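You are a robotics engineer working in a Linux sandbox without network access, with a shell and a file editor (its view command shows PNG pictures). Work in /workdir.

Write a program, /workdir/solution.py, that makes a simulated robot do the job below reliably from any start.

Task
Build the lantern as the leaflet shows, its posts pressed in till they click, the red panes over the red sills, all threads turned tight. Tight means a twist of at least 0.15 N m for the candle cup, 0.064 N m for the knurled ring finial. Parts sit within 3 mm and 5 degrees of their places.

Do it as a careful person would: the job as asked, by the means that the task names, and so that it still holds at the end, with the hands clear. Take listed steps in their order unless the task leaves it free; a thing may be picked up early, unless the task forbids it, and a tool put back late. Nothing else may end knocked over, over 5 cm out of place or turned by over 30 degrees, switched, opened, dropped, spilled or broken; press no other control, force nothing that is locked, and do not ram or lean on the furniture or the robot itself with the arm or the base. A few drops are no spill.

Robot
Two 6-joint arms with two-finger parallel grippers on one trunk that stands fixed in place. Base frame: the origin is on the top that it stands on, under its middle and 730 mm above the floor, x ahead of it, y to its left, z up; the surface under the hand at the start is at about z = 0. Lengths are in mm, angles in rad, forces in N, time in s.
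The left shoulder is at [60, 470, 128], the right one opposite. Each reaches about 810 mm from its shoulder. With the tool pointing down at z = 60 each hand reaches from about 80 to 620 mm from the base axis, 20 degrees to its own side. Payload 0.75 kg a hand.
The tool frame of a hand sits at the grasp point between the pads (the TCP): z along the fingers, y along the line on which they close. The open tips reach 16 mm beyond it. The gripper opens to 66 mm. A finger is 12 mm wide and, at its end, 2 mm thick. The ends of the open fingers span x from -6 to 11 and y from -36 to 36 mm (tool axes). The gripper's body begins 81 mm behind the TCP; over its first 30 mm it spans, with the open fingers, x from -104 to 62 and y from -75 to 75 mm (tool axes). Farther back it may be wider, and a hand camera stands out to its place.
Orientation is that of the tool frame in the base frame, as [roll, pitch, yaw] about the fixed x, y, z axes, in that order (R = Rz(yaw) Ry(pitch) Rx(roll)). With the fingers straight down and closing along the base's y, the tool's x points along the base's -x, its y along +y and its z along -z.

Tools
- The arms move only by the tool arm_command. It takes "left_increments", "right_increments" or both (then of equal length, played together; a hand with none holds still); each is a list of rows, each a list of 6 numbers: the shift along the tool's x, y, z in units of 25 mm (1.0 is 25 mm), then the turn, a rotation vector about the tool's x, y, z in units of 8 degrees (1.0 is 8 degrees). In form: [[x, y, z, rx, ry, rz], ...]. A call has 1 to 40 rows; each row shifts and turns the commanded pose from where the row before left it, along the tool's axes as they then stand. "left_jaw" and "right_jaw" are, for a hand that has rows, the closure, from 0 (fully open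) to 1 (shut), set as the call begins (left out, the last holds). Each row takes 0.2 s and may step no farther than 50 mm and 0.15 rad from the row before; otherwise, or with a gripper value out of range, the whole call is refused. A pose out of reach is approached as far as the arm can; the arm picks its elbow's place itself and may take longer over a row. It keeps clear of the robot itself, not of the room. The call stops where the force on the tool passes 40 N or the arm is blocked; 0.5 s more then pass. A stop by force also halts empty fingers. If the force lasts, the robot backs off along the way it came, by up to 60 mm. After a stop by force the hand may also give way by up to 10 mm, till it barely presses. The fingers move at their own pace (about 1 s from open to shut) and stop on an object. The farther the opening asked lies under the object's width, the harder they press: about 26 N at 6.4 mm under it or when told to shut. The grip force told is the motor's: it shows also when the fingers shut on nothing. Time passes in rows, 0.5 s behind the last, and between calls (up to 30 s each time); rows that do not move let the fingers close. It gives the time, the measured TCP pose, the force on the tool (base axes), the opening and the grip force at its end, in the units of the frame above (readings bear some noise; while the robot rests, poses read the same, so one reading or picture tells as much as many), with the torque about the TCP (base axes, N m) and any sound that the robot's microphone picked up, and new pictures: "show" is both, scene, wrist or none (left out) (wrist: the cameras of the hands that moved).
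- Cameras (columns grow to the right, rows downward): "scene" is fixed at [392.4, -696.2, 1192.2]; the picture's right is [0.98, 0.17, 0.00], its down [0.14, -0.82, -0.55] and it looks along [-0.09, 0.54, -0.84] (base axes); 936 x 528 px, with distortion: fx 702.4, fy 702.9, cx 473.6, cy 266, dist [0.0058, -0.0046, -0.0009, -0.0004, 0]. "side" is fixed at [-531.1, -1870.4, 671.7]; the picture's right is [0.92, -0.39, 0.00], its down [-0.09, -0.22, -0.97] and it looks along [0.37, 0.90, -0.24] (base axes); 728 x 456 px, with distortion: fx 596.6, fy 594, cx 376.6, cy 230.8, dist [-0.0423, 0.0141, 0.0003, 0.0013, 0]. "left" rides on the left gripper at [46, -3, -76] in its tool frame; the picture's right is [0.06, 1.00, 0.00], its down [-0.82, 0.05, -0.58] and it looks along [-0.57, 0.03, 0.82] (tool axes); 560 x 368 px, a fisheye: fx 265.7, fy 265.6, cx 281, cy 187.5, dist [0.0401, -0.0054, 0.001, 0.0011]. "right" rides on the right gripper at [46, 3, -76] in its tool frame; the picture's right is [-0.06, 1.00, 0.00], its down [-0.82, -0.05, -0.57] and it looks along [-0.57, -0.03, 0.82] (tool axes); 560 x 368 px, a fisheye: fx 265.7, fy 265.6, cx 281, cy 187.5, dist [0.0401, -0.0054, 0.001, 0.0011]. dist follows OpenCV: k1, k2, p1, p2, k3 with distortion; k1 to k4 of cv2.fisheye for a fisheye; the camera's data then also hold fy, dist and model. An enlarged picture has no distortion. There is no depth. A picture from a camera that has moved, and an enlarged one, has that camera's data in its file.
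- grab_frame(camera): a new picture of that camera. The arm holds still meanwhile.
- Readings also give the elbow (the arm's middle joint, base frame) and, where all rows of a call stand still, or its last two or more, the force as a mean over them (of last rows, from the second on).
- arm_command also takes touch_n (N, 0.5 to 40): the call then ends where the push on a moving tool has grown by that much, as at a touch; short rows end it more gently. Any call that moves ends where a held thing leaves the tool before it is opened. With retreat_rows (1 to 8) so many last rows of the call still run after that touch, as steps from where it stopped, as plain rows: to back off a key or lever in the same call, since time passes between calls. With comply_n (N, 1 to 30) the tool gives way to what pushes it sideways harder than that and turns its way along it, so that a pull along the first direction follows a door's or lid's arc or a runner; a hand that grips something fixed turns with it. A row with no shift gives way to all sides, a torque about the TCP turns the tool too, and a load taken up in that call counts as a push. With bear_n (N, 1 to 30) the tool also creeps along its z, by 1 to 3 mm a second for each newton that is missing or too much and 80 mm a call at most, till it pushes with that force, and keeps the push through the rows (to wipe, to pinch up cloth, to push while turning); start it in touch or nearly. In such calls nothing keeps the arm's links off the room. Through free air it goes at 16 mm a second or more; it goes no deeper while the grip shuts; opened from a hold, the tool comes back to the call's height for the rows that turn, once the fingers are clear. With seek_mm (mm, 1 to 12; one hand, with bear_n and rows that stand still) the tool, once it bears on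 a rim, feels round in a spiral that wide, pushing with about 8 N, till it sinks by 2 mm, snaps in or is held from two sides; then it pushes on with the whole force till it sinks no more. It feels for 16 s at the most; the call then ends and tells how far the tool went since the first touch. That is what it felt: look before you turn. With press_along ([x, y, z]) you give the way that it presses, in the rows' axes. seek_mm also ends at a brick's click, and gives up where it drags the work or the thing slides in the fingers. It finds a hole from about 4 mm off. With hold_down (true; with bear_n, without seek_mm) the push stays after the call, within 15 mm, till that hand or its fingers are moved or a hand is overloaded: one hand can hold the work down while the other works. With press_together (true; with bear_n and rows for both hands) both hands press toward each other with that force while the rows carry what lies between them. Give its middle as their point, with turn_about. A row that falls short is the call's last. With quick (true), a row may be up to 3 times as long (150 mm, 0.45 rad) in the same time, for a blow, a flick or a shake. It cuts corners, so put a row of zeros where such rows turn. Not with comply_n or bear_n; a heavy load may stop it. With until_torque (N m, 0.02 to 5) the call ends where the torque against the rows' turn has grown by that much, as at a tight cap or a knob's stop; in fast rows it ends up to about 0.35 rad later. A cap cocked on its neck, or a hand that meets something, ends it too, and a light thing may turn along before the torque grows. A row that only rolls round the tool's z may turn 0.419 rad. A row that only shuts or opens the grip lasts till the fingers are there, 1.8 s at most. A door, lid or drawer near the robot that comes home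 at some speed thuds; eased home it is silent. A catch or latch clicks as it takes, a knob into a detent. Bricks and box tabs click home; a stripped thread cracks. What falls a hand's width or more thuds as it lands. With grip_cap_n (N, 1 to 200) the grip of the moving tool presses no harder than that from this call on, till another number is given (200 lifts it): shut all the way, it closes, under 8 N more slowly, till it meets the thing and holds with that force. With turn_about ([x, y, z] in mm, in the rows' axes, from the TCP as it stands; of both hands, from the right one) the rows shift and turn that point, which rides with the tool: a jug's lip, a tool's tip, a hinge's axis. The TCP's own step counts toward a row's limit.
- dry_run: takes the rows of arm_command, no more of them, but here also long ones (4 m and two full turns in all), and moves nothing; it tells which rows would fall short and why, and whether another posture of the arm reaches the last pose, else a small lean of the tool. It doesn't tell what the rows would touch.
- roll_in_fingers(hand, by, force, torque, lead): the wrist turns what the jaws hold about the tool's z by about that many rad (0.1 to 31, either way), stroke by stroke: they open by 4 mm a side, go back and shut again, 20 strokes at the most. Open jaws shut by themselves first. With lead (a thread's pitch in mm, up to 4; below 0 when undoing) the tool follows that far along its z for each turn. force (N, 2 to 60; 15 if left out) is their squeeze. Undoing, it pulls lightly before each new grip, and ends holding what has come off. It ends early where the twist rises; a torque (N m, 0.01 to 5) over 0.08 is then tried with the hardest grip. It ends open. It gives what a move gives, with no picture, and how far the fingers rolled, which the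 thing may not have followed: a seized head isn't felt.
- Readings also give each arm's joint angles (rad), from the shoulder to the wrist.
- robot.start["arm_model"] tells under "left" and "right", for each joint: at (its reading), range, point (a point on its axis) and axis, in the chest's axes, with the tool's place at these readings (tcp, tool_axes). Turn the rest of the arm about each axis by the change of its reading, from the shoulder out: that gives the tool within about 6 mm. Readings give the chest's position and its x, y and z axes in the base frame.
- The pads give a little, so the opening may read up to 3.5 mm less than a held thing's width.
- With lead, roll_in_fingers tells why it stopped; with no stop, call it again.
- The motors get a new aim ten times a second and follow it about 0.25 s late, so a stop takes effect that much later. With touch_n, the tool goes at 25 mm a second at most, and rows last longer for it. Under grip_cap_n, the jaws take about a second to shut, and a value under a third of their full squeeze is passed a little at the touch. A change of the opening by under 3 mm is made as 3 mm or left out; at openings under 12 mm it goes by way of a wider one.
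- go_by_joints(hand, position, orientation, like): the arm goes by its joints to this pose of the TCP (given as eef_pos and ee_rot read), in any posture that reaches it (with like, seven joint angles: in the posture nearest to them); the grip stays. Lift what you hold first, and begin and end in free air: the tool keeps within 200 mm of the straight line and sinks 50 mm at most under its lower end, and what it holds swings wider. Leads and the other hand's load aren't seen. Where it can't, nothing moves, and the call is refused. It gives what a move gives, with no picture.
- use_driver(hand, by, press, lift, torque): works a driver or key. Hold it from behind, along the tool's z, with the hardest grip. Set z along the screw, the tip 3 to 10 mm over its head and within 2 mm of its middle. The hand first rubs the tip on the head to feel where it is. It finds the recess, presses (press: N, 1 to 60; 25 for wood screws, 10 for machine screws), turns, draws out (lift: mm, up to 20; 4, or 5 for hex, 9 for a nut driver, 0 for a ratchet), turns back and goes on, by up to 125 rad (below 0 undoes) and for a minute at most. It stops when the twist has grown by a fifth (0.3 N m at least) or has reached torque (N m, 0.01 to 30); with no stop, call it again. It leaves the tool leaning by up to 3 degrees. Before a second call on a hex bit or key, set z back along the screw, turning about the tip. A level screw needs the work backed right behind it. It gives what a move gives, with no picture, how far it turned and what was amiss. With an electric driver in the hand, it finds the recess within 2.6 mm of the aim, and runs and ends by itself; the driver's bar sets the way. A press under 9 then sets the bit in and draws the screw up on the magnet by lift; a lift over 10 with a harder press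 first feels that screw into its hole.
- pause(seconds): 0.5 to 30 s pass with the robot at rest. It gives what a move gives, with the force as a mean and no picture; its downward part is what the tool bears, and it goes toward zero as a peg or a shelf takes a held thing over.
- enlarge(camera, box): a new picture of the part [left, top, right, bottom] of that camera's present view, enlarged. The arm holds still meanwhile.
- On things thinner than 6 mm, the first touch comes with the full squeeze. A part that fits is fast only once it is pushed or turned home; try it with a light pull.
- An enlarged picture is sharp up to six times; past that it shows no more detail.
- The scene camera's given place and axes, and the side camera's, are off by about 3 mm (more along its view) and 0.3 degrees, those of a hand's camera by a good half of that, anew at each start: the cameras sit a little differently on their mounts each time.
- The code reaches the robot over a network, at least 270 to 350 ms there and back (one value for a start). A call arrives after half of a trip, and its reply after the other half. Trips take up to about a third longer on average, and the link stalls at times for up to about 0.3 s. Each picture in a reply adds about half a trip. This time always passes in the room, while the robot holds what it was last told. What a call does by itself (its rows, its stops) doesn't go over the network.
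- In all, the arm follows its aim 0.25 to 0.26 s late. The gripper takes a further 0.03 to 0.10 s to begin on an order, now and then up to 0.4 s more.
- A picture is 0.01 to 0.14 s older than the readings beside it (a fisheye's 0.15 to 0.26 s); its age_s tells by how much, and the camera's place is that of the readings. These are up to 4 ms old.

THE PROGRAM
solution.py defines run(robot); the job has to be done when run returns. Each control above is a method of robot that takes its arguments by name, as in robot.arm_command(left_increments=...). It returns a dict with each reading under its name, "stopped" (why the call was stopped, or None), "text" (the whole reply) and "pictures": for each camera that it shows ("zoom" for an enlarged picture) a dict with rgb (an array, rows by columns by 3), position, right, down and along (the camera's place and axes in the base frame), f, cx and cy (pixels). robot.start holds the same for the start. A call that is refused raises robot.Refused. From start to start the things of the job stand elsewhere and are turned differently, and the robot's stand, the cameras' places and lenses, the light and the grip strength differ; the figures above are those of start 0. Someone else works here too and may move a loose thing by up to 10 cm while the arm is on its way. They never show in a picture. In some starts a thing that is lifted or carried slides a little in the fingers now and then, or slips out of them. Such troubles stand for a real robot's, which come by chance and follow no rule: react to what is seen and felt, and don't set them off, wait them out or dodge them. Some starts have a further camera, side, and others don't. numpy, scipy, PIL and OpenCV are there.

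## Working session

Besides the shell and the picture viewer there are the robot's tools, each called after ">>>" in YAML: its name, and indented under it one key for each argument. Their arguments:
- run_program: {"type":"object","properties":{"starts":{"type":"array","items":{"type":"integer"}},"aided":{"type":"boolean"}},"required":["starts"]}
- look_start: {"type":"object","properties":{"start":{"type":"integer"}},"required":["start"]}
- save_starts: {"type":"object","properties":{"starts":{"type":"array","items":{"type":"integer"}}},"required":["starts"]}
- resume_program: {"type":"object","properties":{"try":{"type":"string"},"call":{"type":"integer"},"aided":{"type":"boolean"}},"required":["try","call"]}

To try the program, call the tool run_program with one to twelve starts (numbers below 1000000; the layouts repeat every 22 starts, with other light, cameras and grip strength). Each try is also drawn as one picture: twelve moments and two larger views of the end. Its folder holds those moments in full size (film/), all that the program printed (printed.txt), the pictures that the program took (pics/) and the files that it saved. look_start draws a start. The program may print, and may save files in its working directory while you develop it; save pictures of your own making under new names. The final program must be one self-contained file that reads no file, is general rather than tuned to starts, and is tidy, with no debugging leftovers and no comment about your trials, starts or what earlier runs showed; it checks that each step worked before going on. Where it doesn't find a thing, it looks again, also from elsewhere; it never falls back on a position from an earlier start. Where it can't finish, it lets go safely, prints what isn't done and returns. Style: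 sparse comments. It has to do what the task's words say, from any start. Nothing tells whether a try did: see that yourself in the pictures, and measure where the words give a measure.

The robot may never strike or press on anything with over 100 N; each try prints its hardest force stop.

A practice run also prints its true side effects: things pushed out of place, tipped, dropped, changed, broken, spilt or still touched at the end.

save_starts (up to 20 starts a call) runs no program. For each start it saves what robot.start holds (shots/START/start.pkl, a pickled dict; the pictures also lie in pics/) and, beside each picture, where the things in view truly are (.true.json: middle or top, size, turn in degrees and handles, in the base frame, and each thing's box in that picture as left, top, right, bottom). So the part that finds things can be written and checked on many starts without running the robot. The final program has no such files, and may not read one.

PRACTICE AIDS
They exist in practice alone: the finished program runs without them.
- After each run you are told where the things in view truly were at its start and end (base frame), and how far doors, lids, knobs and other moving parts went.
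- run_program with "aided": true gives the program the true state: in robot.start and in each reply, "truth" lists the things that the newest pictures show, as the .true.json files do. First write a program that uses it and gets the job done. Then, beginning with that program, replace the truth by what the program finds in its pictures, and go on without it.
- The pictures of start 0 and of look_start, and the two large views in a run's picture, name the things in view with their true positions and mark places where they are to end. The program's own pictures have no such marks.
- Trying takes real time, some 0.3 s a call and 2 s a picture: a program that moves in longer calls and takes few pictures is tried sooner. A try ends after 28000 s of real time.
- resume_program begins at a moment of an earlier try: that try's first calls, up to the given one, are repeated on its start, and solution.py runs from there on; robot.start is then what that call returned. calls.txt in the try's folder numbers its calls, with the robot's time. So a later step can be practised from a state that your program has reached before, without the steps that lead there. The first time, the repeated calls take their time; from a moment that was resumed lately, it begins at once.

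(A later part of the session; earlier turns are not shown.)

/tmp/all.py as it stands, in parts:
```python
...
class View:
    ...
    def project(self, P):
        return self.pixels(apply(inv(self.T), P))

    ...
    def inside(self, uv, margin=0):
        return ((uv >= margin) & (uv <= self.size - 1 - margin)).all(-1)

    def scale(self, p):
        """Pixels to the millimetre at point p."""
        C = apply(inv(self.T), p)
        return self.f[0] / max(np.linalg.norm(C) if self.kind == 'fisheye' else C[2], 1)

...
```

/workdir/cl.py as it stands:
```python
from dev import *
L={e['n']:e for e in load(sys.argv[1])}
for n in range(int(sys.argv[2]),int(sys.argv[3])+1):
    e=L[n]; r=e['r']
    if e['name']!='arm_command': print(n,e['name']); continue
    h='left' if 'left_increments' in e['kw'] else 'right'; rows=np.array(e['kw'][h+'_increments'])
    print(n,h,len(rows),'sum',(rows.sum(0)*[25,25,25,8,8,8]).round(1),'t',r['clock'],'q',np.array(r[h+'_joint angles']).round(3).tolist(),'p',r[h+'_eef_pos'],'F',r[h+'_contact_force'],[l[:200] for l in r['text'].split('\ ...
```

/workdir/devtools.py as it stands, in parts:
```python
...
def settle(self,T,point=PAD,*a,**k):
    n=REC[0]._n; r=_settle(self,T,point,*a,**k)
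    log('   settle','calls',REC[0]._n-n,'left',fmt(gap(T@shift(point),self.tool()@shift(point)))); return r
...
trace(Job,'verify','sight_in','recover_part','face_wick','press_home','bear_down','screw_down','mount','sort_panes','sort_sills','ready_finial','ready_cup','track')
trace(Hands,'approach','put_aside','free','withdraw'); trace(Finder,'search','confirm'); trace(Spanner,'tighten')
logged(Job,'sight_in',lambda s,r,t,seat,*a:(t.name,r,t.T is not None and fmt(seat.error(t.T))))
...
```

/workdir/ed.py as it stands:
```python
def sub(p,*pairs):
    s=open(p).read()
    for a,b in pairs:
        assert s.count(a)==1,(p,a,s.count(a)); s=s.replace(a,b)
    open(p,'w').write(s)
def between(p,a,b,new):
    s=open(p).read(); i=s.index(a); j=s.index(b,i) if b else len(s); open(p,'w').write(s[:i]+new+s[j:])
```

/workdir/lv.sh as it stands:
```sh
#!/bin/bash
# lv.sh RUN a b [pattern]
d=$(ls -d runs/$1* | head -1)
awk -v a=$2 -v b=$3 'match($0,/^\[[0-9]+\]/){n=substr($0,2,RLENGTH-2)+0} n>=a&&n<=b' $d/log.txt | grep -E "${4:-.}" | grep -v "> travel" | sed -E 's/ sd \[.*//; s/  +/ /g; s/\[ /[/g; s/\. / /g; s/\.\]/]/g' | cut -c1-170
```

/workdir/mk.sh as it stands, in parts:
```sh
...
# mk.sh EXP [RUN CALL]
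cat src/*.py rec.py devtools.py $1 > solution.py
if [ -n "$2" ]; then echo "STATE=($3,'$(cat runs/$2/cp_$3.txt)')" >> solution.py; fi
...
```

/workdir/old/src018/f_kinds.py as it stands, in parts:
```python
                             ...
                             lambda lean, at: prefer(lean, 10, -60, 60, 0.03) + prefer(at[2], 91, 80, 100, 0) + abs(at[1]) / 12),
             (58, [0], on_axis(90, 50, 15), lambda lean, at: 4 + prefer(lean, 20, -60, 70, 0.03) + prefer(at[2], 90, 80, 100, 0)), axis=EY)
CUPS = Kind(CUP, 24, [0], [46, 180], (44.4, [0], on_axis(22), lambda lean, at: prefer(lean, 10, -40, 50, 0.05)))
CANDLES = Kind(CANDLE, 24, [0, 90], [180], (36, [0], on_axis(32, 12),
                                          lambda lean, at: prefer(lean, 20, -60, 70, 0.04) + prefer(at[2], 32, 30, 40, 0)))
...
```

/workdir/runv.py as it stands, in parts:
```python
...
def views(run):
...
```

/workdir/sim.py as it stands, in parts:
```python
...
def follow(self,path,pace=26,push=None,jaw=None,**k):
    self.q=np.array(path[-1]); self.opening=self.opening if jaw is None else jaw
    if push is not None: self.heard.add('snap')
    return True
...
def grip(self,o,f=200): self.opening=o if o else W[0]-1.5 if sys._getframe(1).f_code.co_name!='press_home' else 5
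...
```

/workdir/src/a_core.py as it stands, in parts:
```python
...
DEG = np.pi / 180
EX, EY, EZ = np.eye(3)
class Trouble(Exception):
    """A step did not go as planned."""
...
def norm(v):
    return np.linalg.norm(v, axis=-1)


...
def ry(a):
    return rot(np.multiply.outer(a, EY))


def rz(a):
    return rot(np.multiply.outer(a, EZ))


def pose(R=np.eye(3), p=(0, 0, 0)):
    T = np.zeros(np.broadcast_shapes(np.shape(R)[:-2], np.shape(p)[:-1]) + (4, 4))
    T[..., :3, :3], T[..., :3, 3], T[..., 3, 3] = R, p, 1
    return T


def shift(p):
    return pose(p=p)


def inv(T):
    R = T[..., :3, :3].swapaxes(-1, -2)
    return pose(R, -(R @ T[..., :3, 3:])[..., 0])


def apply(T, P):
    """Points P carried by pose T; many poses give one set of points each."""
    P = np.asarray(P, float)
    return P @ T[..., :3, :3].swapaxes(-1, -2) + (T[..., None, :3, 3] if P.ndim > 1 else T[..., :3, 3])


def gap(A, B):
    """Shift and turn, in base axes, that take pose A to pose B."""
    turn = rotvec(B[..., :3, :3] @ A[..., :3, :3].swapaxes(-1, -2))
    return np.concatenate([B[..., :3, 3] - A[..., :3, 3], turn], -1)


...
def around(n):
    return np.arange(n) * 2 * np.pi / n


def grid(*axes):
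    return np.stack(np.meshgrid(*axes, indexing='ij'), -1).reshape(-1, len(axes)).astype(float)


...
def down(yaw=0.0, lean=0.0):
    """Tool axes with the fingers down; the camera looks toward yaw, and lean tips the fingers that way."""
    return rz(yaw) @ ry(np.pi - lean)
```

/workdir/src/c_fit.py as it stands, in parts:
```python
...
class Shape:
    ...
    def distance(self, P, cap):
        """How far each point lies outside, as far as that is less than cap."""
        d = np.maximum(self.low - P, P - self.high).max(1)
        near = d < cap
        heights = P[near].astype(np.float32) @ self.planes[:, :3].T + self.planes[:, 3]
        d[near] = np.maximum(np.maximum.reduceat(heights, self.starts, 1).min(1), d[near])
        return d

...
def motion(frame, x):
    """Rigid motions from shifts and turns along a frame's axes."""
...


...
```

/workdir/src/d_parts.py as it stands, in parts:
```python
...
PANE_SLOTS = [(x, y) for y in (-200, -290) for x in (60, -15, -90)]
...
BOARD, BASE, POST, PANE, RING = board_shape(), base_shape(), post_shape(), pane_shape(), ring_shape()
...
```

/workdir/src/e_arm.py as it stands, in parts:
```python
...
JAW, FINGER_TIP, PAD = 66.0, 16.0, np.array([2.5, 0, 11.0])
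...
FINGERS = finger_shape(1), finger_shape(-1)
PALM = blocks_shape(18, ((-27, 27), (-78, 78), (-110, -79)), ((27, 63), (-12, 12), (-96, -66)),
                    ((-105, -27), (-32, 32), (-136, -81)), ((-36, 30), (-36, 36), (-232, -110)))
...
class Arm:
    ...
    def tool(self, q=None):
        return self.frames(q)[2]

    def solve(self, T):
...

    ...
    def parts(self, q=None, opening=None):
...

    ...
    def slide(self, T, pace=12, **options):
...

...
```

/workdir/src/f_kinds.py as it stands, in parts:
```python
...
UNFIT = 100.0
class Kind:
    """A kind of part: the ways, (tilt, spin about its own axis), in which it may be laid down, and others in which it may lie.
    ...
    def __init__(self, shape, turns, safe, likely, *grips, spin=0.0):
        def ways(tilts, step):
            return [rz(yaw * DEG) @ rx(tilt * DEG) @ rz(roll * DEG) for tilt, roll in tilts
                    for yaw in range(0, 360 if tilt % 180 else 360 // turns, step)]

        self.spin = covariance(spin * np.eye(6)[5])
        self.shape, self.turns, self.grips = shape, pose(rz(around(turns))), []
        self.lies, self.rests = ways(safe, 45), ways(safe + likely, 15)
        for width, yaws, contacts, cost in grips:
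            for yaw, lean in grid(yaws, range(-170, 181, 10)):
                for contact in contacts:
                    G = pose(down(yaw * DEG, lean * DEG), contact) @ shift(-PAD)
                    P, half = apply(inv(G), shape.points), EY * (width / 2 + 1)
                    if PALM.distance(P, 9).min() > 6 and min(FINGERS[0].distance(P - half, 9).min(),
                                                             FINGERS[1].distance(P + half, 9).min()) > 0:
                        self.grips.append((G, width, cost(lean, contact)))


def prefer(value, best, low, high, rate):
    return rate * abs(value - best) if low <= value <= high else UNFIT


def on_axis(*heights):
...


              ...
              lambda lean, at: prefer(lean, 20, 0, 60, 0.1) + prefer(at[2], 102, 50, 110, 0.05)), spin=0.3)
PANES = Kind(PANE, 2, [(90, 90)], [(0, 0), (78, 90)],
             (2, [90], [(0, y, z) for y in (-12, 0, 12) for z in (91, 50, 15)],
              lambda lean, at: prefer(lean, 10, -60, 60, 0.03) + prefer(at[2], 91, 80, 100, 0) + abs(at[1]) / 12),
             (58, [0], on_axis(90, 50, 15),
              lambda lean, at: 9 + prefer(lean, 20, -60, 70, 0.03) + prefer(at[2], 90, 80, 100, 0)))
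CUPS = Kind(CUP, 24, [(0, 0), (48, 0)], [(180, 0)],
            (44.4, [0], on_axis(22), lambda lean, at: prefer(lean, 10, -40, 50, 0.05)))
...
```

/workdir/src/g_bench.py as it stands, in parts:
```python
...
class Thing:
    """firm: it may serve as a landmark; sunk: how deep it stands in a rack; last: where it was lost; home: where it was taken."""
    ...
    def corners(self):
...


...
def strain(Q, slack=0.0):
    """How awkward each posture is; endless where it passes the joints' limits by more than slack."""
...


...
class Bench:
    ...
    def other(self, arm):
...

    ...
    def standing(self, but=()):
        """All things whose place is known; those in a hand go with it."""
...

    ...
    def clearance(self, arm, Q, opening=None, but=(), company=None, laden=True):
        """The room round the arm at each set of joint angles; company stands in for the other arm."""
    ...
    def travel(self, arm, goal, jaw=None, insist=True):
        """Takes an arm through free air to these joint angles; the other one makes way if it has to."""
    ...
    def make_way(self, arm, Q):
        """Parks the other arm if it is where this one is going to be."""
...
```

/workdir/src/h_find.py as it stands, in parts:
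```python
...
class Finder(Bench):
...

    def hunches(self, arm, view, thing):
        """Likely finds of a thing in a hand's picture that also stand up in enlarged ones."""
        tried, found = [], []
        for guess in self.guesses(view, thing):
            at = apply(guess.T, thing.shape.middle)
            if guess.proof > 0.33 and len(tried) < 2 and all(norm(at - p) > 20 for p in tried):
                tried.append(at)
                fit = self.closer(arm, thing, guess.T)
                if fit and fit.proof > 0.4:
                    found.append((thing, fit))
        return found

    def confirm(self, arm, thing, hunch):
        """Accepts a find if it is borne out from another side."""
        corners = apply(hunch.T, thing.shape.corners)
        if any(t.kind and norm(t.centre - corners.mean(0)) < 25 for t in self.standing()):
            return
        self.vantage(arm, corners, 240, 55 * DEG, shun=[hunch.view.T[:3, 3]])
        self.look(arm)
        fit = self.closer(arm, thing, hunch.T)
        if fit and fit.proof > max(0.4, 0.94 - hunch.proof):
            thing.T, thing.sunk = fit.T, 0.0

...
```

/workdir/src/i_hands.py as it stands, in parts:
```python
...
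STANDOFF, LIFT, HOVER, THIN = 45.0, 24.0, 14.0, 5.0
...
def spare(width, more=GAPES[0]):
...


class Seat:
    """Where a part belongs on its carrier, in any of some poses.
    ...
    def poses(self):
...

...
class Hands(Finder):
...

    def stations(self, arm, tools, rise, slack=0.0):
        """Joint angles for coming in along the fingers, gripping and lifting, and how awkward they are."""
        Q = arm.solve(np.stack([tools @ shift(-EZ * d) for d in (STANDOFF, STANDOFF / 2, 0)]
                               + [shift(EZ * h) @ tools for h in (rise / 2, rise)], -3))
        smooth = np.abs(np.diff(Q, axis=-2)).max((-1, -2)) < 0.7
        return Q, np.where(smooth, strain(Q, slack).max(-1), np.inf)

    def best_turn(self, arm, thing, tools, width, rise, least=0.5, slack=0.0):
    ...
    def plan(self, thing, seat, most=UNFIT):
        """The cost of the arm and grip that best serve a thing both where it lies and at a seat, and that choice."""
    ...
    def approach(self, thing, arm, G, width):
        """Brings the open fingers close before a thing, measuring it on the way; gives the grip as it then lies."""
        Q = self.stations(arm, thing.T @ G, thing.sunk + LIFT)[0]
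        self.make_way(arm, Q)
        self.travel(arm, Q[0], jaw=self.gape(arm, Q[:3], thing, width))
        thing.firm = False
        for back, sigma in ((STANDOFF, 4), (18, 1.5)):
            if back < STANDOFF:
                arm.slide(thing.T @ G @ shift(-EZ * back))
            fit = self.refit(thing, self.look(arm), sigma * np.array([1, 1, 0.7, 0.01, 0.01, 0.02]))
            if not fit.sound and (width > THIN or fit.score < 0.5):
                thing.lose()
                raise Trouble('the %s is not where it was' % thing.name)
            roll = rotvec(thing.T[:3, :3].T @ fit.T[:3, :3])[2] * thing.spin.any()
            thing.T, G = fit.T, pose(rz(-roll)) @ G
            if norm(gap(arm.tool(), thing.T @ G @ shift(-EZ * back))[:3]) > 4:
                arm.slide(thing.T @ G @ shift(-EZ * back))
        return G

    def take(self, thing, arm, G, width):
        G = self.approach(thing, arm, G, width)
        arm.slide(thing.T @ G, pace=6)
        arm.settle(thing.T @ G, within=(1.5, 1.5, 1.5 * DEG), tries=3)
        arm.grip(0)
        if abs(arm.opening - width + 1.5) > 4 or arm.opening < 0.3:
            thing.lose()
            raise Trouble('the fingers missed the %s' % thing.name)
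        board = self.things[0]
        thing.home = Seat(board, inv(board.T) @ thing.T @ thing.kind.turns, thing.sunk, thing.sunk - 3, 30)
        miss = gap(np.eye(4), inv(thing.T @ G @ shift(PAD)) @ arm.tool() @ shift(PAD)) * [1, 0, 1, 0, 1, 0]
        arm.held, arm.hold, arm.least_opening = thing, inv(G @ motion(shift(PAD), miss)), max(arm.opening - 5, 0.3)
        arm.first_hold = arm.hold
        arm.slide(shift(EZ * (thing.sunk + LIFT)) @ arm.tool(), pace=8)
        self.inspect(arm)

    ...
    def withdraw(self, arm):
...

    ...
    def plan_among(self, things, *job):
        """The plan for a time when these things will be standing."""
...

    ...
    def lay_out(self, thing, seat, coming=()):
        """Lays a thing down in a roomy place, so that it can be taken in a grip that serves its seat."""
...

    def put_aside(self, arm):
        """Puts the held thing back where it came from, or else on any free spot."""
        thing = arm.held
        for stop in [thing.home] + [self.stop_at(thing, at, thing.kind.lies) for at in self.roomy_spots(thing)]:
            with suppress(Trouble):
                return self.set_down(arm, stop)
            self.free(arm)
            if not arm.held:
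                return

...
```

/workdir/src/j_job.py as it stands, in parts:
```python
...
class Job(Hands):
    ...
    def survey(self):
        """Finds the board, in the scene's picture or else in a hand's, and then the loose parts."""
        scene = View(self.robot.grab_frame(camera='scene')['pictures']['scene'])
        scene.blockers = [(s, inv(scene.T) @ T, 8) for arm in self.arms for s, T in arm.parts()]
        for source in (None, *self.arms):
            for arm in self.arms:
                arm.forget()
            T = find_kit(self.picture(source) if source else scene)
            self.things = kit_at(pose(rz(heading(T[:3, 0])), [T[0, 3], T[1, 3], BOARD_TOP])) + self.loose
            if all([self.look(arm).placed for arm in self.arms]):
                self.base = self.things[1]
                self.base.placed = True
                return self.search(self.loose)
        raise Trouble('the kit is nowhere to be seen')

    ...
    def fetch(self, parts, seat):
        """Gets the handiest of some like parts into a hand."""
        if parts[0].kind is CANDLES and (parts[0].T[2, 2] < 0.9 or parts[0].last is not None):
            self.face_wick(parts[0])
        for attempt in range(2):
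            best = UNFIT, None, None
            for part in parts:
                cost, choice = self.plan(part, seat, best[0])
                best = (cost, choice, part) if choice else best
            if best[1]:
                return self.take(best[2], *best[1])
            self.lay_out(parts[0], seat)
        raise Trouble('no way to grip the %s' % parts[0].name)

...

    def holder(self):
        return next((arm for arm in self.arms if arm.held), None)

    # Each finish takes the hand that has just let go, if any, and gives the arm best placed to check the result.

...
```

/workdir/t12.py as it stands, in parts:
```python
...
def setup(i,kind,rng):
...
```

```bash
cd /workdir && export OMP_NUM_THREADS=1 OPENBLAS_NUM_THREADS=1; ./lv.sh 018_start47 388 420 | grep -v "look\|fit " | head -30; python cl.py 018_start47 390 394 | cut -c1-150;  ./lv.sh 020_start61 614 640 | grep -v "look\|fit " | head -30; python cl.py 020_start61 616 620 | cut -c1-150; python cl.py 020_start61 90 94 | cut -c1-150; python cl.py 018_start47 902 906 | cut -c1-150;
```

```text
[391] settle calls 1 left [0.4 -0.9 0.4 -0.1 -0.3 -0 ]
[392] =grip left (0,) 17.5
[393] !! left stopped: stopped in row 7 (left hand): the held thing left the tool; the commanded pose is now the measured one heard: None
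[393] ! trouble in take the left arm was stopped in row 7 (left hand): the held thing left the tool; the commanded pose is now the measured one
[393] ! trouble in mount the left arm was stopped in row 7 (left hand): the held thing left the tool; the commanded pose is now the measured one
[393] > free left
[395] =grip left (18.0,) 18.0
[395] > withdraw left
[396] > free right
[396] > track right
[397] =track [1 2.8 0 0 0 -2.4]
[397] > mount 
[397] > recover_part post 
[397] > sight_in post 
[397] > vantage left 
[399] =sight_in post True [-0.3 -0.2 0.1 0 -0 0 ]
[399] > take post left 
[399] > approach post left 
[405] settle calls 0 left [-0.2 0.8 1.4 -0.1 0.3 0.7]
[406] =grip left (0,) 17.5
[408] =take post left lean 20 w 17.5 hold [-0.5 -0.6 -0.4 0.5 -0 0.1]
[408] > insert left 
[408] > bring left 
[409] > line_up left 
[410] > vantage right 
[412] SEEN post [-2 -0.3 23.1 0.2 0.2 -0.3] +- [0.6 0.7 0.8] from [0.5 0.6 -0.7] F [-7 6 -3]
[415] settle calls 2 left [0.4 -0.5 4.5 -0.3 -0.4 0.2]
[415] > vantage right 
[416] SEEN post [0.2 -0.3 15.5 -0.3 -0.4 0.2] +- [0.5 0.7 0.8] from [0.5 0.6 -0.7] F [2 -3 -2]
[418] > vantage right 
390 left 7 sum [ 1.1  0.4 17.9  0.1  0.1  1.1] t 933.4 q [0.831, -0.007, 0.0, 1.976, -0.272, 0.888, 0.855] p [355.5, 208.4, 125.8] F [0.0, -0.5, 2.6] 
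391 left 5 sum [-0.8 -1.9 -0.9 -0.1 -0.2 -0.3] t 935.3 q [0.831, -0.002, 0.0, 1.976, -0.276, 0.883, 0.855] p [356.5, 207.9, 124.4] F [-1.4, 1.2, 0.0] 
392 left 3 sum [0. 0. 0. 0. 0. 0.] t 937.1 q [0.831, -0.002, 0.0, 1.976, -0.274, 0.885, 0.853] p [355.8, 208.3, 123.8] F [-2.5, 1.9, 1.5] []
393 left 8 sum [-17.8  -3.9 -46.9   1.6  -1.3   0. ] t 939.6 q [0.831, -0.044, 0.0, 1.901, -0.248, 0.998, 0.808] p [354.8, 208.3, 158.5] F [0.6, -0.8,
394 left 3 sum [0. 0. 0. 0. 0. 0.] t 941.1 q [0.831, -0.044, 0.0, 1.901, -0.248, 0.998, 0.808] p [354.8, 208.3, 158.5] F [0.6, -0.6, 1.0] []
[617] settle calls 0 left [-0 -0 -0.7 -0.1 0.1 0.2]
[618] =grip right (0,) 1.1
[619] !! right stopped: stopped in row 7 (right hand): the held thing left the tool; the commanded pose is now the measured one heard: None
[619] ! trouble in take the right arm was stopped in row 7 (right hand): the held thing left the tool; the commanded pose is now the measured one
[619] ! trouble in mount the right arm was stopped in row 7 (right hand): the held thing left the tool; the commanded pose is now the measured one
[619] > free left
[619] > free right
[621] =grip right (18.0,) 18.1
[621] > withdraw right
[622] > track left
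[623] =track [1.7 -1.9 0 0 0 -1.1]
[623] > mount 
[623] > recover_part red pane 
[623] > sight_in red pane 
[623] > vantage right 
[625] =sight_in red pane True [0.3 -1.4 -0.6 -0.6 0.6 -0.1]
[625] > take red pane right 
[625] > approach red pane right 
[631] settle calls 0 left [0.1 -0.8 1.4 0.1 -0.2 -0 ]
[632] =grip right (0,) 1.1
[634] =take red pane right lean 30 w 1.1 hold [-0.3 0 0.7 0 -0 0 ]
[634] > insert right 
[634] > bring right 
[635] > line_up right 
[636] > vantage left 
[638] SEEN red pane [-3.5 1.2 118.9 -0.3 0.1 -1.3] +- [1.6 0.5 0.9] from [-0.9 0.2 -0.5] F [-3 -8 -4]
616 grab_frame
617 right 6 sum [-0.9 -0.4 17.4  0.2 -0.1  0.1] t 1549.0 q [0.564, 0.239, 0.0, 1.752, 0.539, 0.85, -1.318] p [416.8, -153.8, 111.2] F [0.3, 0.0, 2.1] 
618 right 3 sum [0. 0. 0. 0. 0. 0.] t 1550.7 q [0.564, 0.241, 0.0, 1.752, 0.539, 0.848, -1.318] p [417.2, -153.8, 110.7] F [-0.3, -0.7, 1.1] []
619 right 9 sum [-32.1  -8.5 -54.8   1.6  -0.9  -1. ] t 1553.3 q [0.565, 0.197, 0.0, 1.681, 0.487, 0.951, -1.243] p [416.3, -154.2, 147.8] F [-0.7, 0.
620 right 3 sum [0. 0. 0. 0. 0. 0.] t 1554.8 q [0.565, 0.197, 0.0, 1.681, 0.487, 0.951, -1.243] p [416.3, -154.2, 147.8] F [0.1, 0.6, 0.3] []
90 left 3 sum [0. 0. 0. 0. 0. 0.] t 341.2 q [0.239, -0.49, 0.0, 2.695, 0.044, 0.913, -0.017] p [212.2, 425.8, 43.7] F [-0.3, -0.9, 6.3] []
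91 left 7 sum [ -1.9  -2.3 -28.3   0.3  -0.9   0.4] t 343.5 q [0.237, -0.559, 0.0, 2.651, 0.045, 1.038, -0.017] p [207.7, 426.2, 65.0] F [0.9, -0.3, -
92 grab_frame
93 left 28 sum [-323.7 -292.4  -24.3   -1.1    0.6   31.4] t 347.0 q [0.164, -0.583, 0.0, 2.389, -0.047, 1.417, 0.066] p [219.6, 453.3, 142.4] F [-1.6
94 left 3 sum [0. 0. 0. 0. 0. 0.] t 348.5 q [0.164, -0.583, 0.0, 2.388, -0.047, 1.419, 0.07] p [219.6, 453.3, 142.8] F [-0.2, 0.8, 0.5] []
902 left 3 sum [0. 0. 0. 0. 0. 0.] t 2042.5 q [0.654, 0.489, 0.0, 1.574, 0.187, 0.972, -1.129] p [422.9, 153.1, 27.6] F [-1.0, 1.3, 6.5] []
903 left 6 sum [ -9.9   9.  -46.5  -2.7  -1.3   0.8] t 2044.6 q [0.656, 0.468, 0.0, 1.543, 0.171, 1.033, -1.114] p [423.4, 153.7, 44.6] F [-0.5, 0.0, 
904 grab_frame
905 left 18 sum [-192.6  -93.4  -82.3    1.    -1.2    1.9] t 2048.9 q [0.6, 0.323, 0.0, 1.36, 0.281, 1.3, -1.018] p [427.7, 153.0, 170.8] F [1.1, -1.
906 left 3 sum [0. 0. 0. 0. 0. 0.] t 2050.4 q [0.6, 0.323, 0.0, 1.36, 0.281, 1.3, -1.018] p [427.7, 153.0, 170.8] F [3.3, -1.6, 1.2] []
```

```bash
cd /workdir && python - <<'E'
from ed import *
sub('src/f_kinds.py',("""PANES = Kind(PANE, 2, [(90, 90)], [(0, 0), (78, 90)],""","""PANES = Kind(PANE, 2, [(90, 90)], [(0, 0), (40, 90), (52, 90), (65, 90), (78, 90)],"""),
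("""prefer(at[2], 90, 80, 100, 0)))""","""prefer(at[2], 90, 80, 100, 0)),
             (58, [0], [(-6.5, 0, z) for z in (88, 50)],
              lambda lean, at: 20 + prefer(lean, 90, 70, 110, 0.3, np.inf) + prefer(at[2], 88, 80, 100, 0)))"""),
("""def prefer(value, best, low, high, rate):
    return rate * abs(value - best) if low <= value <= high else UNFIT""","""def prefer(value, best, low, high, rate, beyond=UNFIT):
    return rate * abs(value - best) if low <= value <= high else beyond"""),
("""                    if PALM.distance(P, 9).min() > 6 and min(FINGERS[0].distance(P - half, 9).min(),
                                                             FINGERS[1].distance(P + half, 9).min()) > 0:
""","""                    room = PALM.distance(P, 9) - 6, FINGERS[0].distance(P - half, 9), FINGERS[1].distance(P + half, 9)
                    if np.min(room) > 0 and cost(lean, contact) < np.inf:
"""))
E
export OMP_NUM_THREADS=1 OPENBLAS_NUM_THREADS=1
(timeout 550 python t12.py PANES $(seq 0 2 22) > o1.txt 2>&1 &); timeout 550 python t12.py PANES $(seq 1 2 23) > o2.txt 2>&1; sleep 20; cat o1.txt o2.txt
```

```text
 0 k13 [ 305. -297.   11.] h-157 TROUBLE no way to grip the brass pane ['put_in', 'fetch', 'lay_out'] 3s
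 2 k13 [ 368. -123.   31.] h-67 TROUBLE no way to grip the brass pane ['put_in', 'fetch', 'lay_out'] 4s
 4 k12 [ 387. -204.   31.] h-20 TROUBLE no way to grip the red pane ['put_in', 'fetch', 'lay_out'] 7s
 6 k10 [490. -87.  11.] h-69 TROUBLE no way to grip the red pane ['put_in', 'fetch', 'lay_out'] 6s
 8 k12 [ 371. -113.   31.] h59 TROUBLE no way to grip the red pane ['put_in', 'fetch', 'lay_out'] 3s
10 k12 [ 434. -172.   31.] h-112 r110e.... v29 1s
12 k11 [ 362. -169.   31.] h13 TROUBLE no way to grip the brass pane ['put_in', 'fetch', 'lay_out'] 5s
14 k8 [ 315. -264.   31.] h-60 TROUBLE no way to grip the red pane ['put_in', 'fetch', 'lay_out'] 9s
16 k11 [ 305. -219.   31.] h-107 TROUBLE no way to grip the brass pane ['put_in', 'fetch', 'lay_out'] 4s
18 k13 [ 277. -355.   11.] h141 TROUBLE no way to grip the brass pane ['put_in', 'fetch', 'lay_out'] 5s
20 k13 [ 336. -207.   31.] h-54 TROUBLE no way to grip the brass pane ['put_in', 'fetch', 'lay_out'] 4s
22 k12 [ 403. -142.   31.] h-114 TROUBLE no way to grip the red pane ['put_in', 'fetch', 'lay_out'] 3s
 1 k10 [ 513. -223.   11.] h74 r90e v-32 @[ 120. -200.    1.    0.] r80e.... v29 5s
 3 k12 [ 276. -304.   31.] h27 TROUBLE no way to grip the red pane ['put_in', 'fetch', 'lay_out'] 6s
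 5 k12 [ 359. -130.   31.] h-71 r90e v-32 @[  85. -185.    1.    0.] l70e.... v29 2s
 7 k13 [ 387. -227.   31.] h-120 TROUBLE no way to grip the brass pane ['put_in', 'fetch', 'lay_out'] 4s
 9 k10 [ 316. -128.   31.] h104 TROUBLE no way to grip the red pane ['put_in', 'fetch', 'lay_out'] 7s
11 k8 [ 156. -202.   11.] h175 r80e v-22 @[290. -30.  11.   0.] l80e.... v29 3s
13 k13 [ 274. -331.   11.] h-88 TROUBLE no way to grip the brass pane ['put_in', 'fetch', 'lay_out'] 3s
15 k13 [ 449. -184.   31.] h-136 TROUBLE no way to grip the brass pane ['put_in', 'fetch', 'lay_out'] 4s
17 k12 [ 266. -139.   31.] h155 TROUBLE no way to grip the red pane ['put_in', 'fetch', 'lay_out'] 6s
19 k11 [ 399. -221.   31.] h-77 TROUBLE no way to grip the brass pane ['put_in', 'fetch', 'lay_out'] 5s
21 k9 [ 478. -210.   11.] h79 TROUBLE no way to grip the brass pane ['put_in', 'fetch', 'lay_out'] 4s
23 k8 [ 452. -212.   31.] h-73 r80e TROUBLE no clear way for the right arm ['set_down', 'bring', 'travel'] 6s
```

```bash
cd /workdir && export OMP_NUM_THREADS=1 OPENBLAS_NUM_THREADS=1; cat > t13.py <<'E'
from t12 import *
for i in range(0,14):
    j,step,t,k=setup(i,PANES,np.random.default_rng(i)); out=[]
    slots=Seat(j.things[0],np.vstack([shift((x,y,0))@PANES.turns for x,y in PANE_SLOTS]),20,17,30)
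    for nm,seat in (('seat',step[1]),('home',t.home),('slots',slots)):
        o=[]
        for lean in (50,60,70,80,90):
            G=pose(down(0,lean*DEG),(-6.5,0,88))@shift(-PAD)
            o.append('/'.join('%.0f'%j.best_turn(a,t,shift(EZ*seat.drop)@seat.poses@G,58,seat.rise)[0] for a in j.arms))
        out.append(nm+' '+' '.join(o).replace('inf','-'))
    o=[]
    for lean in (50,60,70,80,90):
        G=pose(down(0,lean*DEG),(-6.5,0,88))@shift(-PAD); o.append('/'.join('%.0f'%j.best_turn(a,t,t.T@PANES.turns@G,58,24)[0] for a in j.arms))
    print(i,k,' | '.join(out),'| pick',' '.join(o).replace('inf','-'))
E
python t13.py
```

```text
0 13 seat -/- -/- -/- -/- -/- | home -/3 -/4 -/5 -/6 -/- | slots -/2 -/3 -/4 -/5 -/5 | pick -/- -/- -/16 -/13 -/12
1 10 seat 7/8 -/10 -/12 -/15 -/- | home -/5 -/10 -/11 -/12 -/- | slots -/3 -/3 -/4 -/4 -/6 | pick -/- -/- -/- -/- -/8
2 13 seat 7/- 10/- -/- -/- -/- | home -/3 -/3 -/4 -/6 -/- | slots -/2 -/3 -/4 -/4 -/5 | pick -/- -/- -/14 -/11 -/9
3 12 seat 7/7 10/10 -/- -/- -/- | home -/3 -/3 -/3 -/4 -/6 | slots -/3 -/3 -/3 -/4 -/5 | pick -/- -/- -/- -/- -/-
4 12 seat 7/- 10/- -/- -/- -/- | home -/4 -/4 -/4 -/5 -/- | slots -/3 -/3 -/3 -/4 -/5 | pick -/12 -/8 -/6 -/6 -/8
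5 12 seat 7/- 10/11 13/- -/- -/- | home -/3 -/4 -/11 -/- -/- | slots -/2 -/4 -/4 -/5 -/5 | pick -/- -/- -/14 -/11 -/9
6 10 seat 7/7 -/- -/- -/- -/- | home -/5 -/- -/- -/- -/- | slots -/4 -/8 -/8 -/9 -/10 | pick -/- -/- -/- -/- -/10
7 13 seat 7/- 10/- -/- -/- -/- | home -/3 -/3 -/4 -/5 -/7 | slots -/2 -/3 -/4 -/4 -/5 | pick -/- -/- -/15 -/12 -/10
8 12 seat 8/- -/- -/- -/- -/- | home -/4 -/4 -/5 -/6 -/- | slots -/2 -/3 -/4 -/4 -/5 | pick -/- -/- -/- -/- -/8
9 10 seat 7/- 10/10 -/- -/- -/- | home -/4 -/4 -/5 -/6 -/- | slots -/3 -/3 -/4 -/4 -/5 | pick -/- -/- -/- -/- -/-
10 12 seat 8/- -/- -/13 -/15 -/- | home -/5 -/10 -/11 -/12 -/- | slots -/3 -/3 -/4 -/5 -/5 | pick -/- -/- -/- -/- -/12
11 8 seat 7/7 10/- 12/- 15/- -/- | home -/4 -/4 -/4 -/5 -/5 | slots -/4 -/4 -/4 -/5 -/5 | pick -/3 -/3 -/3 -/3 -/3
12 11 seat -/- -/9 -/- -/- -/- | home -/5 -/6 -/7 -/8 -/- | slots -/4 -/4 -/4 -/5 -/5 | pick -/- -/- -/- -/7 -/8
13 13 seat 7/- 10/- -/- -/- -/- | home -/3 -/3 -/4 -/6 -/- | slots -/2 -/3 -/4 -/4 -/5 | pick -/3 -/3 -/3 -/3 -/3
```

```bash
cd /workdir && export OMP_NUM_THREADS=1 OPENBLAS_NUM_THREADS=1; cat > t14.py <<'E'
from runv import *
V=views('020_start61'); c=[]
for n,v in V.items():
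    B=v.things[0].T
    for x,y in PANE_SLOTS:
        p=apply(B,[x,y,20])
        if any(t.shape is PANE and norm((t.T[:3,3]-p)[:2])<10 and t.T[2,3]<30 for t in v.things): continue
        if apply(inv(v.T),p)[2]>20 and v.inside(v.project(p),40): c.append((v.scale(p),n,p))
c.sort(key=lambda e:-e[0]); ims=[]
for s,n,p in c[:6]:
    v=V[n]; B=v.things[0].T; g=grid(np.arange(-12,12,.1),np.arange(-40,40,.1),[0])@B[:3,:3].T+p
    uv=v.project(g).reshape(240,800,2).astype(np.float32); ims.append(cv2.remap(np.ascontiguousarray(v.rgb[...,::-1]),uv,None,cv2.INTER_CUBIC)); print(n,s)
cv2.imwrite('v/a.png',np.vstack([np.hstack(ims[i:i+2]) for i in (0,2,4)]))
E
python t14.py
```

```text
625 4.673647118824105
625 3.725528928098879
786 2.3226019806586686
561 2.315312767648362
784 2.310528119917689
774 2.240971900703015
```

View /workdir/v/a.png

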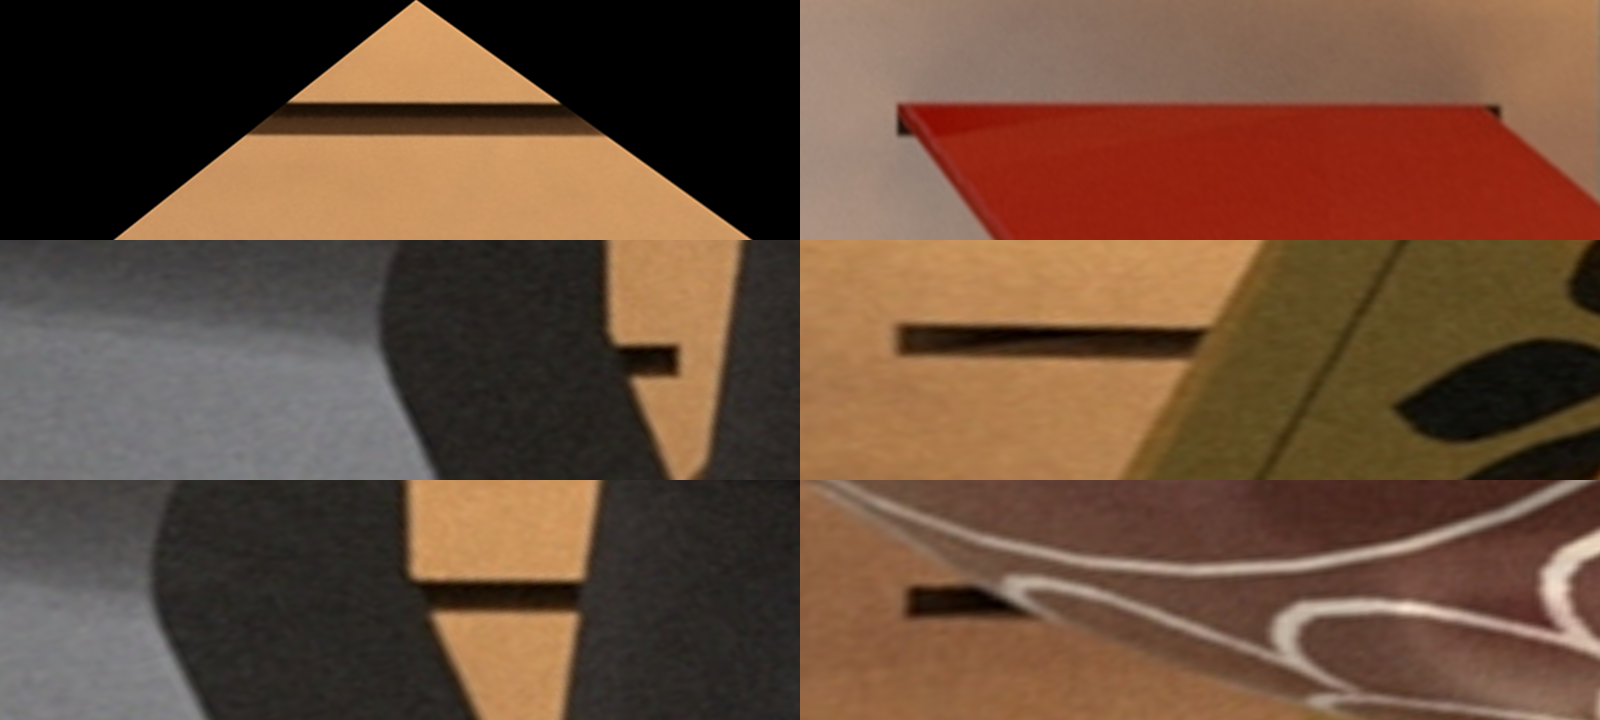

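```bash
cd /workdir && cp -r src old/src024 && python - <<'E'
from ed import *
between('src/f_kinds.py','PANES = Kind','CUPS = Kind','''PANES = Kind(PANE, 2, [(90, 90)], [(40, 90), (52, 90), (65, 90), (78, 90)],
             (2, [90], [(0, y, z) for y in (-12, 0, 12) for z in (91, 50, 15)],
              lambda lean, at: prefer(lean, 10, -60, 60, 0.03) + prefer(at[2], 91, 80, 100, 0) + abs(at[1]) / 12),
             (58, [0], on_axis(50, 25), lambda lean, at: UNFIT),
             (58, [0], [(-6.5, 0, z) for z in (50, 25)], lambda lean, at: UNFIT if 70 <= lean <= 110 else np.inf))
''')
sub('src/f_kinds.py',("def prefer(value, best, low, high, rate, beyond=UNFIT):","def prefer(value, best, low, high, rate):"),("else beyond","else UNFIT"))
sub('src/i_hands.py',
("""        for arm in self.arms:
            for G, width, cost in kind.grips:""","""        for arm in self.arms:
            for G, width, cost in () if arm.held else kind.grips:"""),
("""        Q = self.stations(arm, thing.T @ G, thing.sunk + LIFT)[0]
        self.make_way(arm, Q)
""","""        Q, giver = self.stations(arm, thing.T @ G, thing.sunk + LIFT)[0], self.holder()
        if not giver:
            self.make_way(arm, Q)
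"""),
("""            thing.T, G = fit.T, pose(rz(-roll)) @ G
""","""            thing.T, G = fit.T, pose(rz(-roll)) @ G
            if giver:
                giver.hold = inv(giver.tool()) @ fit.T
"""),
("""        G = self.approach(thing, arm, G, width)
        arm.slide(thing.T @ G, pace=6)
        arm.settle(thing.T @ G, within=(1.5, 1.5, 1.5 * DEG), tries=3)
""","""        G, giver, board = self.approach(thing, arm, G, width), self.holder(), self.things[0]
        by_tips = thing.kind is PANES and abs(apply(G, PAD)[0]) > 2
        arm.slide(thing.T @ G, pace=6)
        arm.settle(thing.T @ G, within=(1.5, 1.5, (0.7 if by_tips else 1.5) * DEG), tries=3)
        if by_tips:
            arm.follow([arm.q], push=-EZ * 10)
"""),
("""        board = self.things[0]
        thing.home = Seat(board, inv(board.T) @ thing.T @ thing.kind.turns, thing.sunk, thing.sunk - 3, 30)
        miss = gap(np.eye(4), inv(thing.T @ G @ shift(PAD)) @ arm.tool() @ shift(PAD)) * [1, 0, 1, 0, 1, 0]
        arm.held, arm.hold, arm.least_opening = thing, inv(G @ motion(shift(PAD), miss)), max(arm.opening - 5, 0.3)
        arm.first_hold = arm.hold
""","""        if thing.sunk or thing.kind is not PANES:
            thing.home = Seat(board, inv(board.T) @ thing.T @ thing.kind.turns, thing.sunk, thing.sunk - 3, 30)
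        miss = gap(np.eye(4), inv(thing.T @ G @ shift(PAD)) @ arm.tool() @ shift(PAD)) * [1, 0, 1, 0, 1, 0]
        arm.held, arm.hold, arm.least_opening = thing, inv(G @ motion(shift(PAD), miss)), max(arm.opening - 5, 0.3)
        arm.first_hold = arm.hold
        if giver:
            giver.held = None
            giver.grip(spare(giver.opening))
            self.withdraw(giver)
"""),
("""    def stations(self""","""    def holder(self):
        return next((arm for arm in self.arms if arm.held), None)

    def stations(self"""),
("""    def put_aside(self, arm):""",'''    def hand_over(self, thing, seat):
        """Takes a thing any way it can be taken, and holds it out to the other hand for a grip that serves its seat."""
        board, (yaw, tilt, y) = self.things[0], grid(around(12), np.array([35, 55]) * DEG, (-200, -120)).T
        poses = pose(rz(yaw) @ ry(tilt), np.outer(y, EY) + [290, 0, 210]) @ shift(-thing.shape.middle)
        air = Seat(board, inv(board.T) @ np.vstack(poses[:, None] @ thing.kind.turns))
        choice = self.plan(thing, air)[1]
        if choice:
            self.take(thing, *choice)
            giver, usual = choice[0], min(thing.kind.grips, key=lambda grip: grip[2])[0]
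            Q = giver.solve(air.poses @ inv(giver.hold))
            costs = strain(Q) + self.stations(self.other(giver), air.poses[:, None] @ thing.kind.turns @ usual, LIFT)[1].min(1)
            for i in np.argsort(costs)[:6]:
                if costs[i] < UNFIT and self.clearance(giver, Q[i], company=[]) > 20:
                    self.make_way(giver, Q[i:i + 1])
                    self.travel(giver, Q[i])
                    choice = self.plan_among(self.things + [Thing('hand', *part) for part in giver.parts()], thing, seat)[1]
                    if choice:
                        return self.take(thing, *choice)
        raise Trouble('no way to grip the %s' % thing.name)

    def put_aside(self, arm):'''))
sub('src/j_job.py',("""    def holder(self):
        return next((arm for arm in self.arms if arm.held), None)

""",""),
("""            self.lay_out(parts[0], seat)
""","""            if parts[0].kind is PANES:
                return self.hand_over(parts[0], seat)
            self.lay_out(parts[0], seat)
"""))
sub('src/h_find.py',("""            if guess.proof > 0.33 and len(tried) < 2 and all(norm(at - p) > 20 for p in tried):""",
"""            if guess.proof > 0.33 and len(tried) < 2 and all(norm(at - p) > 20 for p in tried) and not self.taken(at):"""),
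("""        if any(t.kind and norm(t.centre - corners.mean(0)) < 25 for t in self.standing()):""","""        if self.taken(corners.mean(0)):"""),
("""    def hunches(self""","""    def taken(self, at):
        return any(t.kind and norm(t.centre - at) < 25 for t in self.standing())

    def hunches(self"""))
sub('devtools.py',("'approach','put_aside'","'approach','hand_over','put_aside'"))
E
export OMP_NUM_THREADS=1 OPENBLAS_NUM_THREADS=1
(timeout 550 python t12.py PANES $(seq 0 2 22) > o1.txt 2>&1 &); timeout 550 python t12.py PANES $(seq 1 2 23) > o2.txt 2>&1; sleep 10; cat o1.txt o2.txt
```

```text
 0 k13 [ 305. -297.   11.] h-157 r80e l30.... v0 2s
 2 k13 [ 368. -123.   31.] h-67 r90e l30.... v0 2s
 4 k12 [ 387. -204.   31.] h-20 r90e l20.... v0 2s
 6 k10 [490. -87.  11.] h-69 r80e l30.... v0 2s
 8 k12 [ 371. -113.   31.] h59 r90e TROUBLE no way to grip the red pane ['put_in', 'fetch', 'hand_over'] 1s
10 k12 [ 434. -172.   31.] h-112 r90e TROUBLE no way to grip the red pane ['put_in', 'fetch', 'hand_over'] 1s
12 k11 [ 362. -169.   31.] h13 r80e l30.... v0 2s
14 k8 [ 315. -264.   31.] h-60 r90e TROUBLE no clear way for the right arm ['fetch', 'hand_over', 'travel'] 7s
16 k11 [ 305. -219.   31.] h-107 r90e l20.... v0 2s
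18 k13 [ 277. -355.   11.] h141 r90e l40.... v0 2s
20 k13 [ 336. -207.   31.] h-54 r90e l20.... v0 2s
22 k12 [ 403. -142.   31.] h-114 r90e TROUBLE no way to grip the red pane ['put_in', 'fetch', 'hand_over'] 1s
 1 k10 [ 513. -223.   11.] h74 r90e TROUBLE no way to grip the red pane ['put_in', 'fetch', 'hand_over'] 1s
 3 k12 [ 276. -304.   31.] h27 r90e l30.... v0 2s
 5 k12 [ 359. -130.   31.] h-71 r90e l20.... v0 2s
 7 k13 [ 387. -227.   31.] h-120 r90e l30.... v0 2s
 9 k10 [ 316. -128.   31.] h104 r90e l20.... v0 2s
11 k8 [ 156. -202.   11.] h175 r90e l20.... v0 2s
13 k13 [ 274. -331.   11.] h-88 r90e l30.... v0 2s
15 k13 [ 449. -184.   31.] h-136 TROUBLE no way to grip the brass pane ['put_in', 'fetch', 'hand_over'] 1s
17 k12 [ 266. -139.   31.] h155 r80e l30.... v0 3s
19 k11 [ 399. -221.   31.] h-77 r90e l20.... v0 2s
21 k9 [ 478. -210.   11.] h79 r110e l30.... v0 1s
23 k8 [ 452. -212.   31.] h-73 r90e TROUBLE no clear way for the right arm ['fetch', 'hand_over', 'travel'] 8s
```

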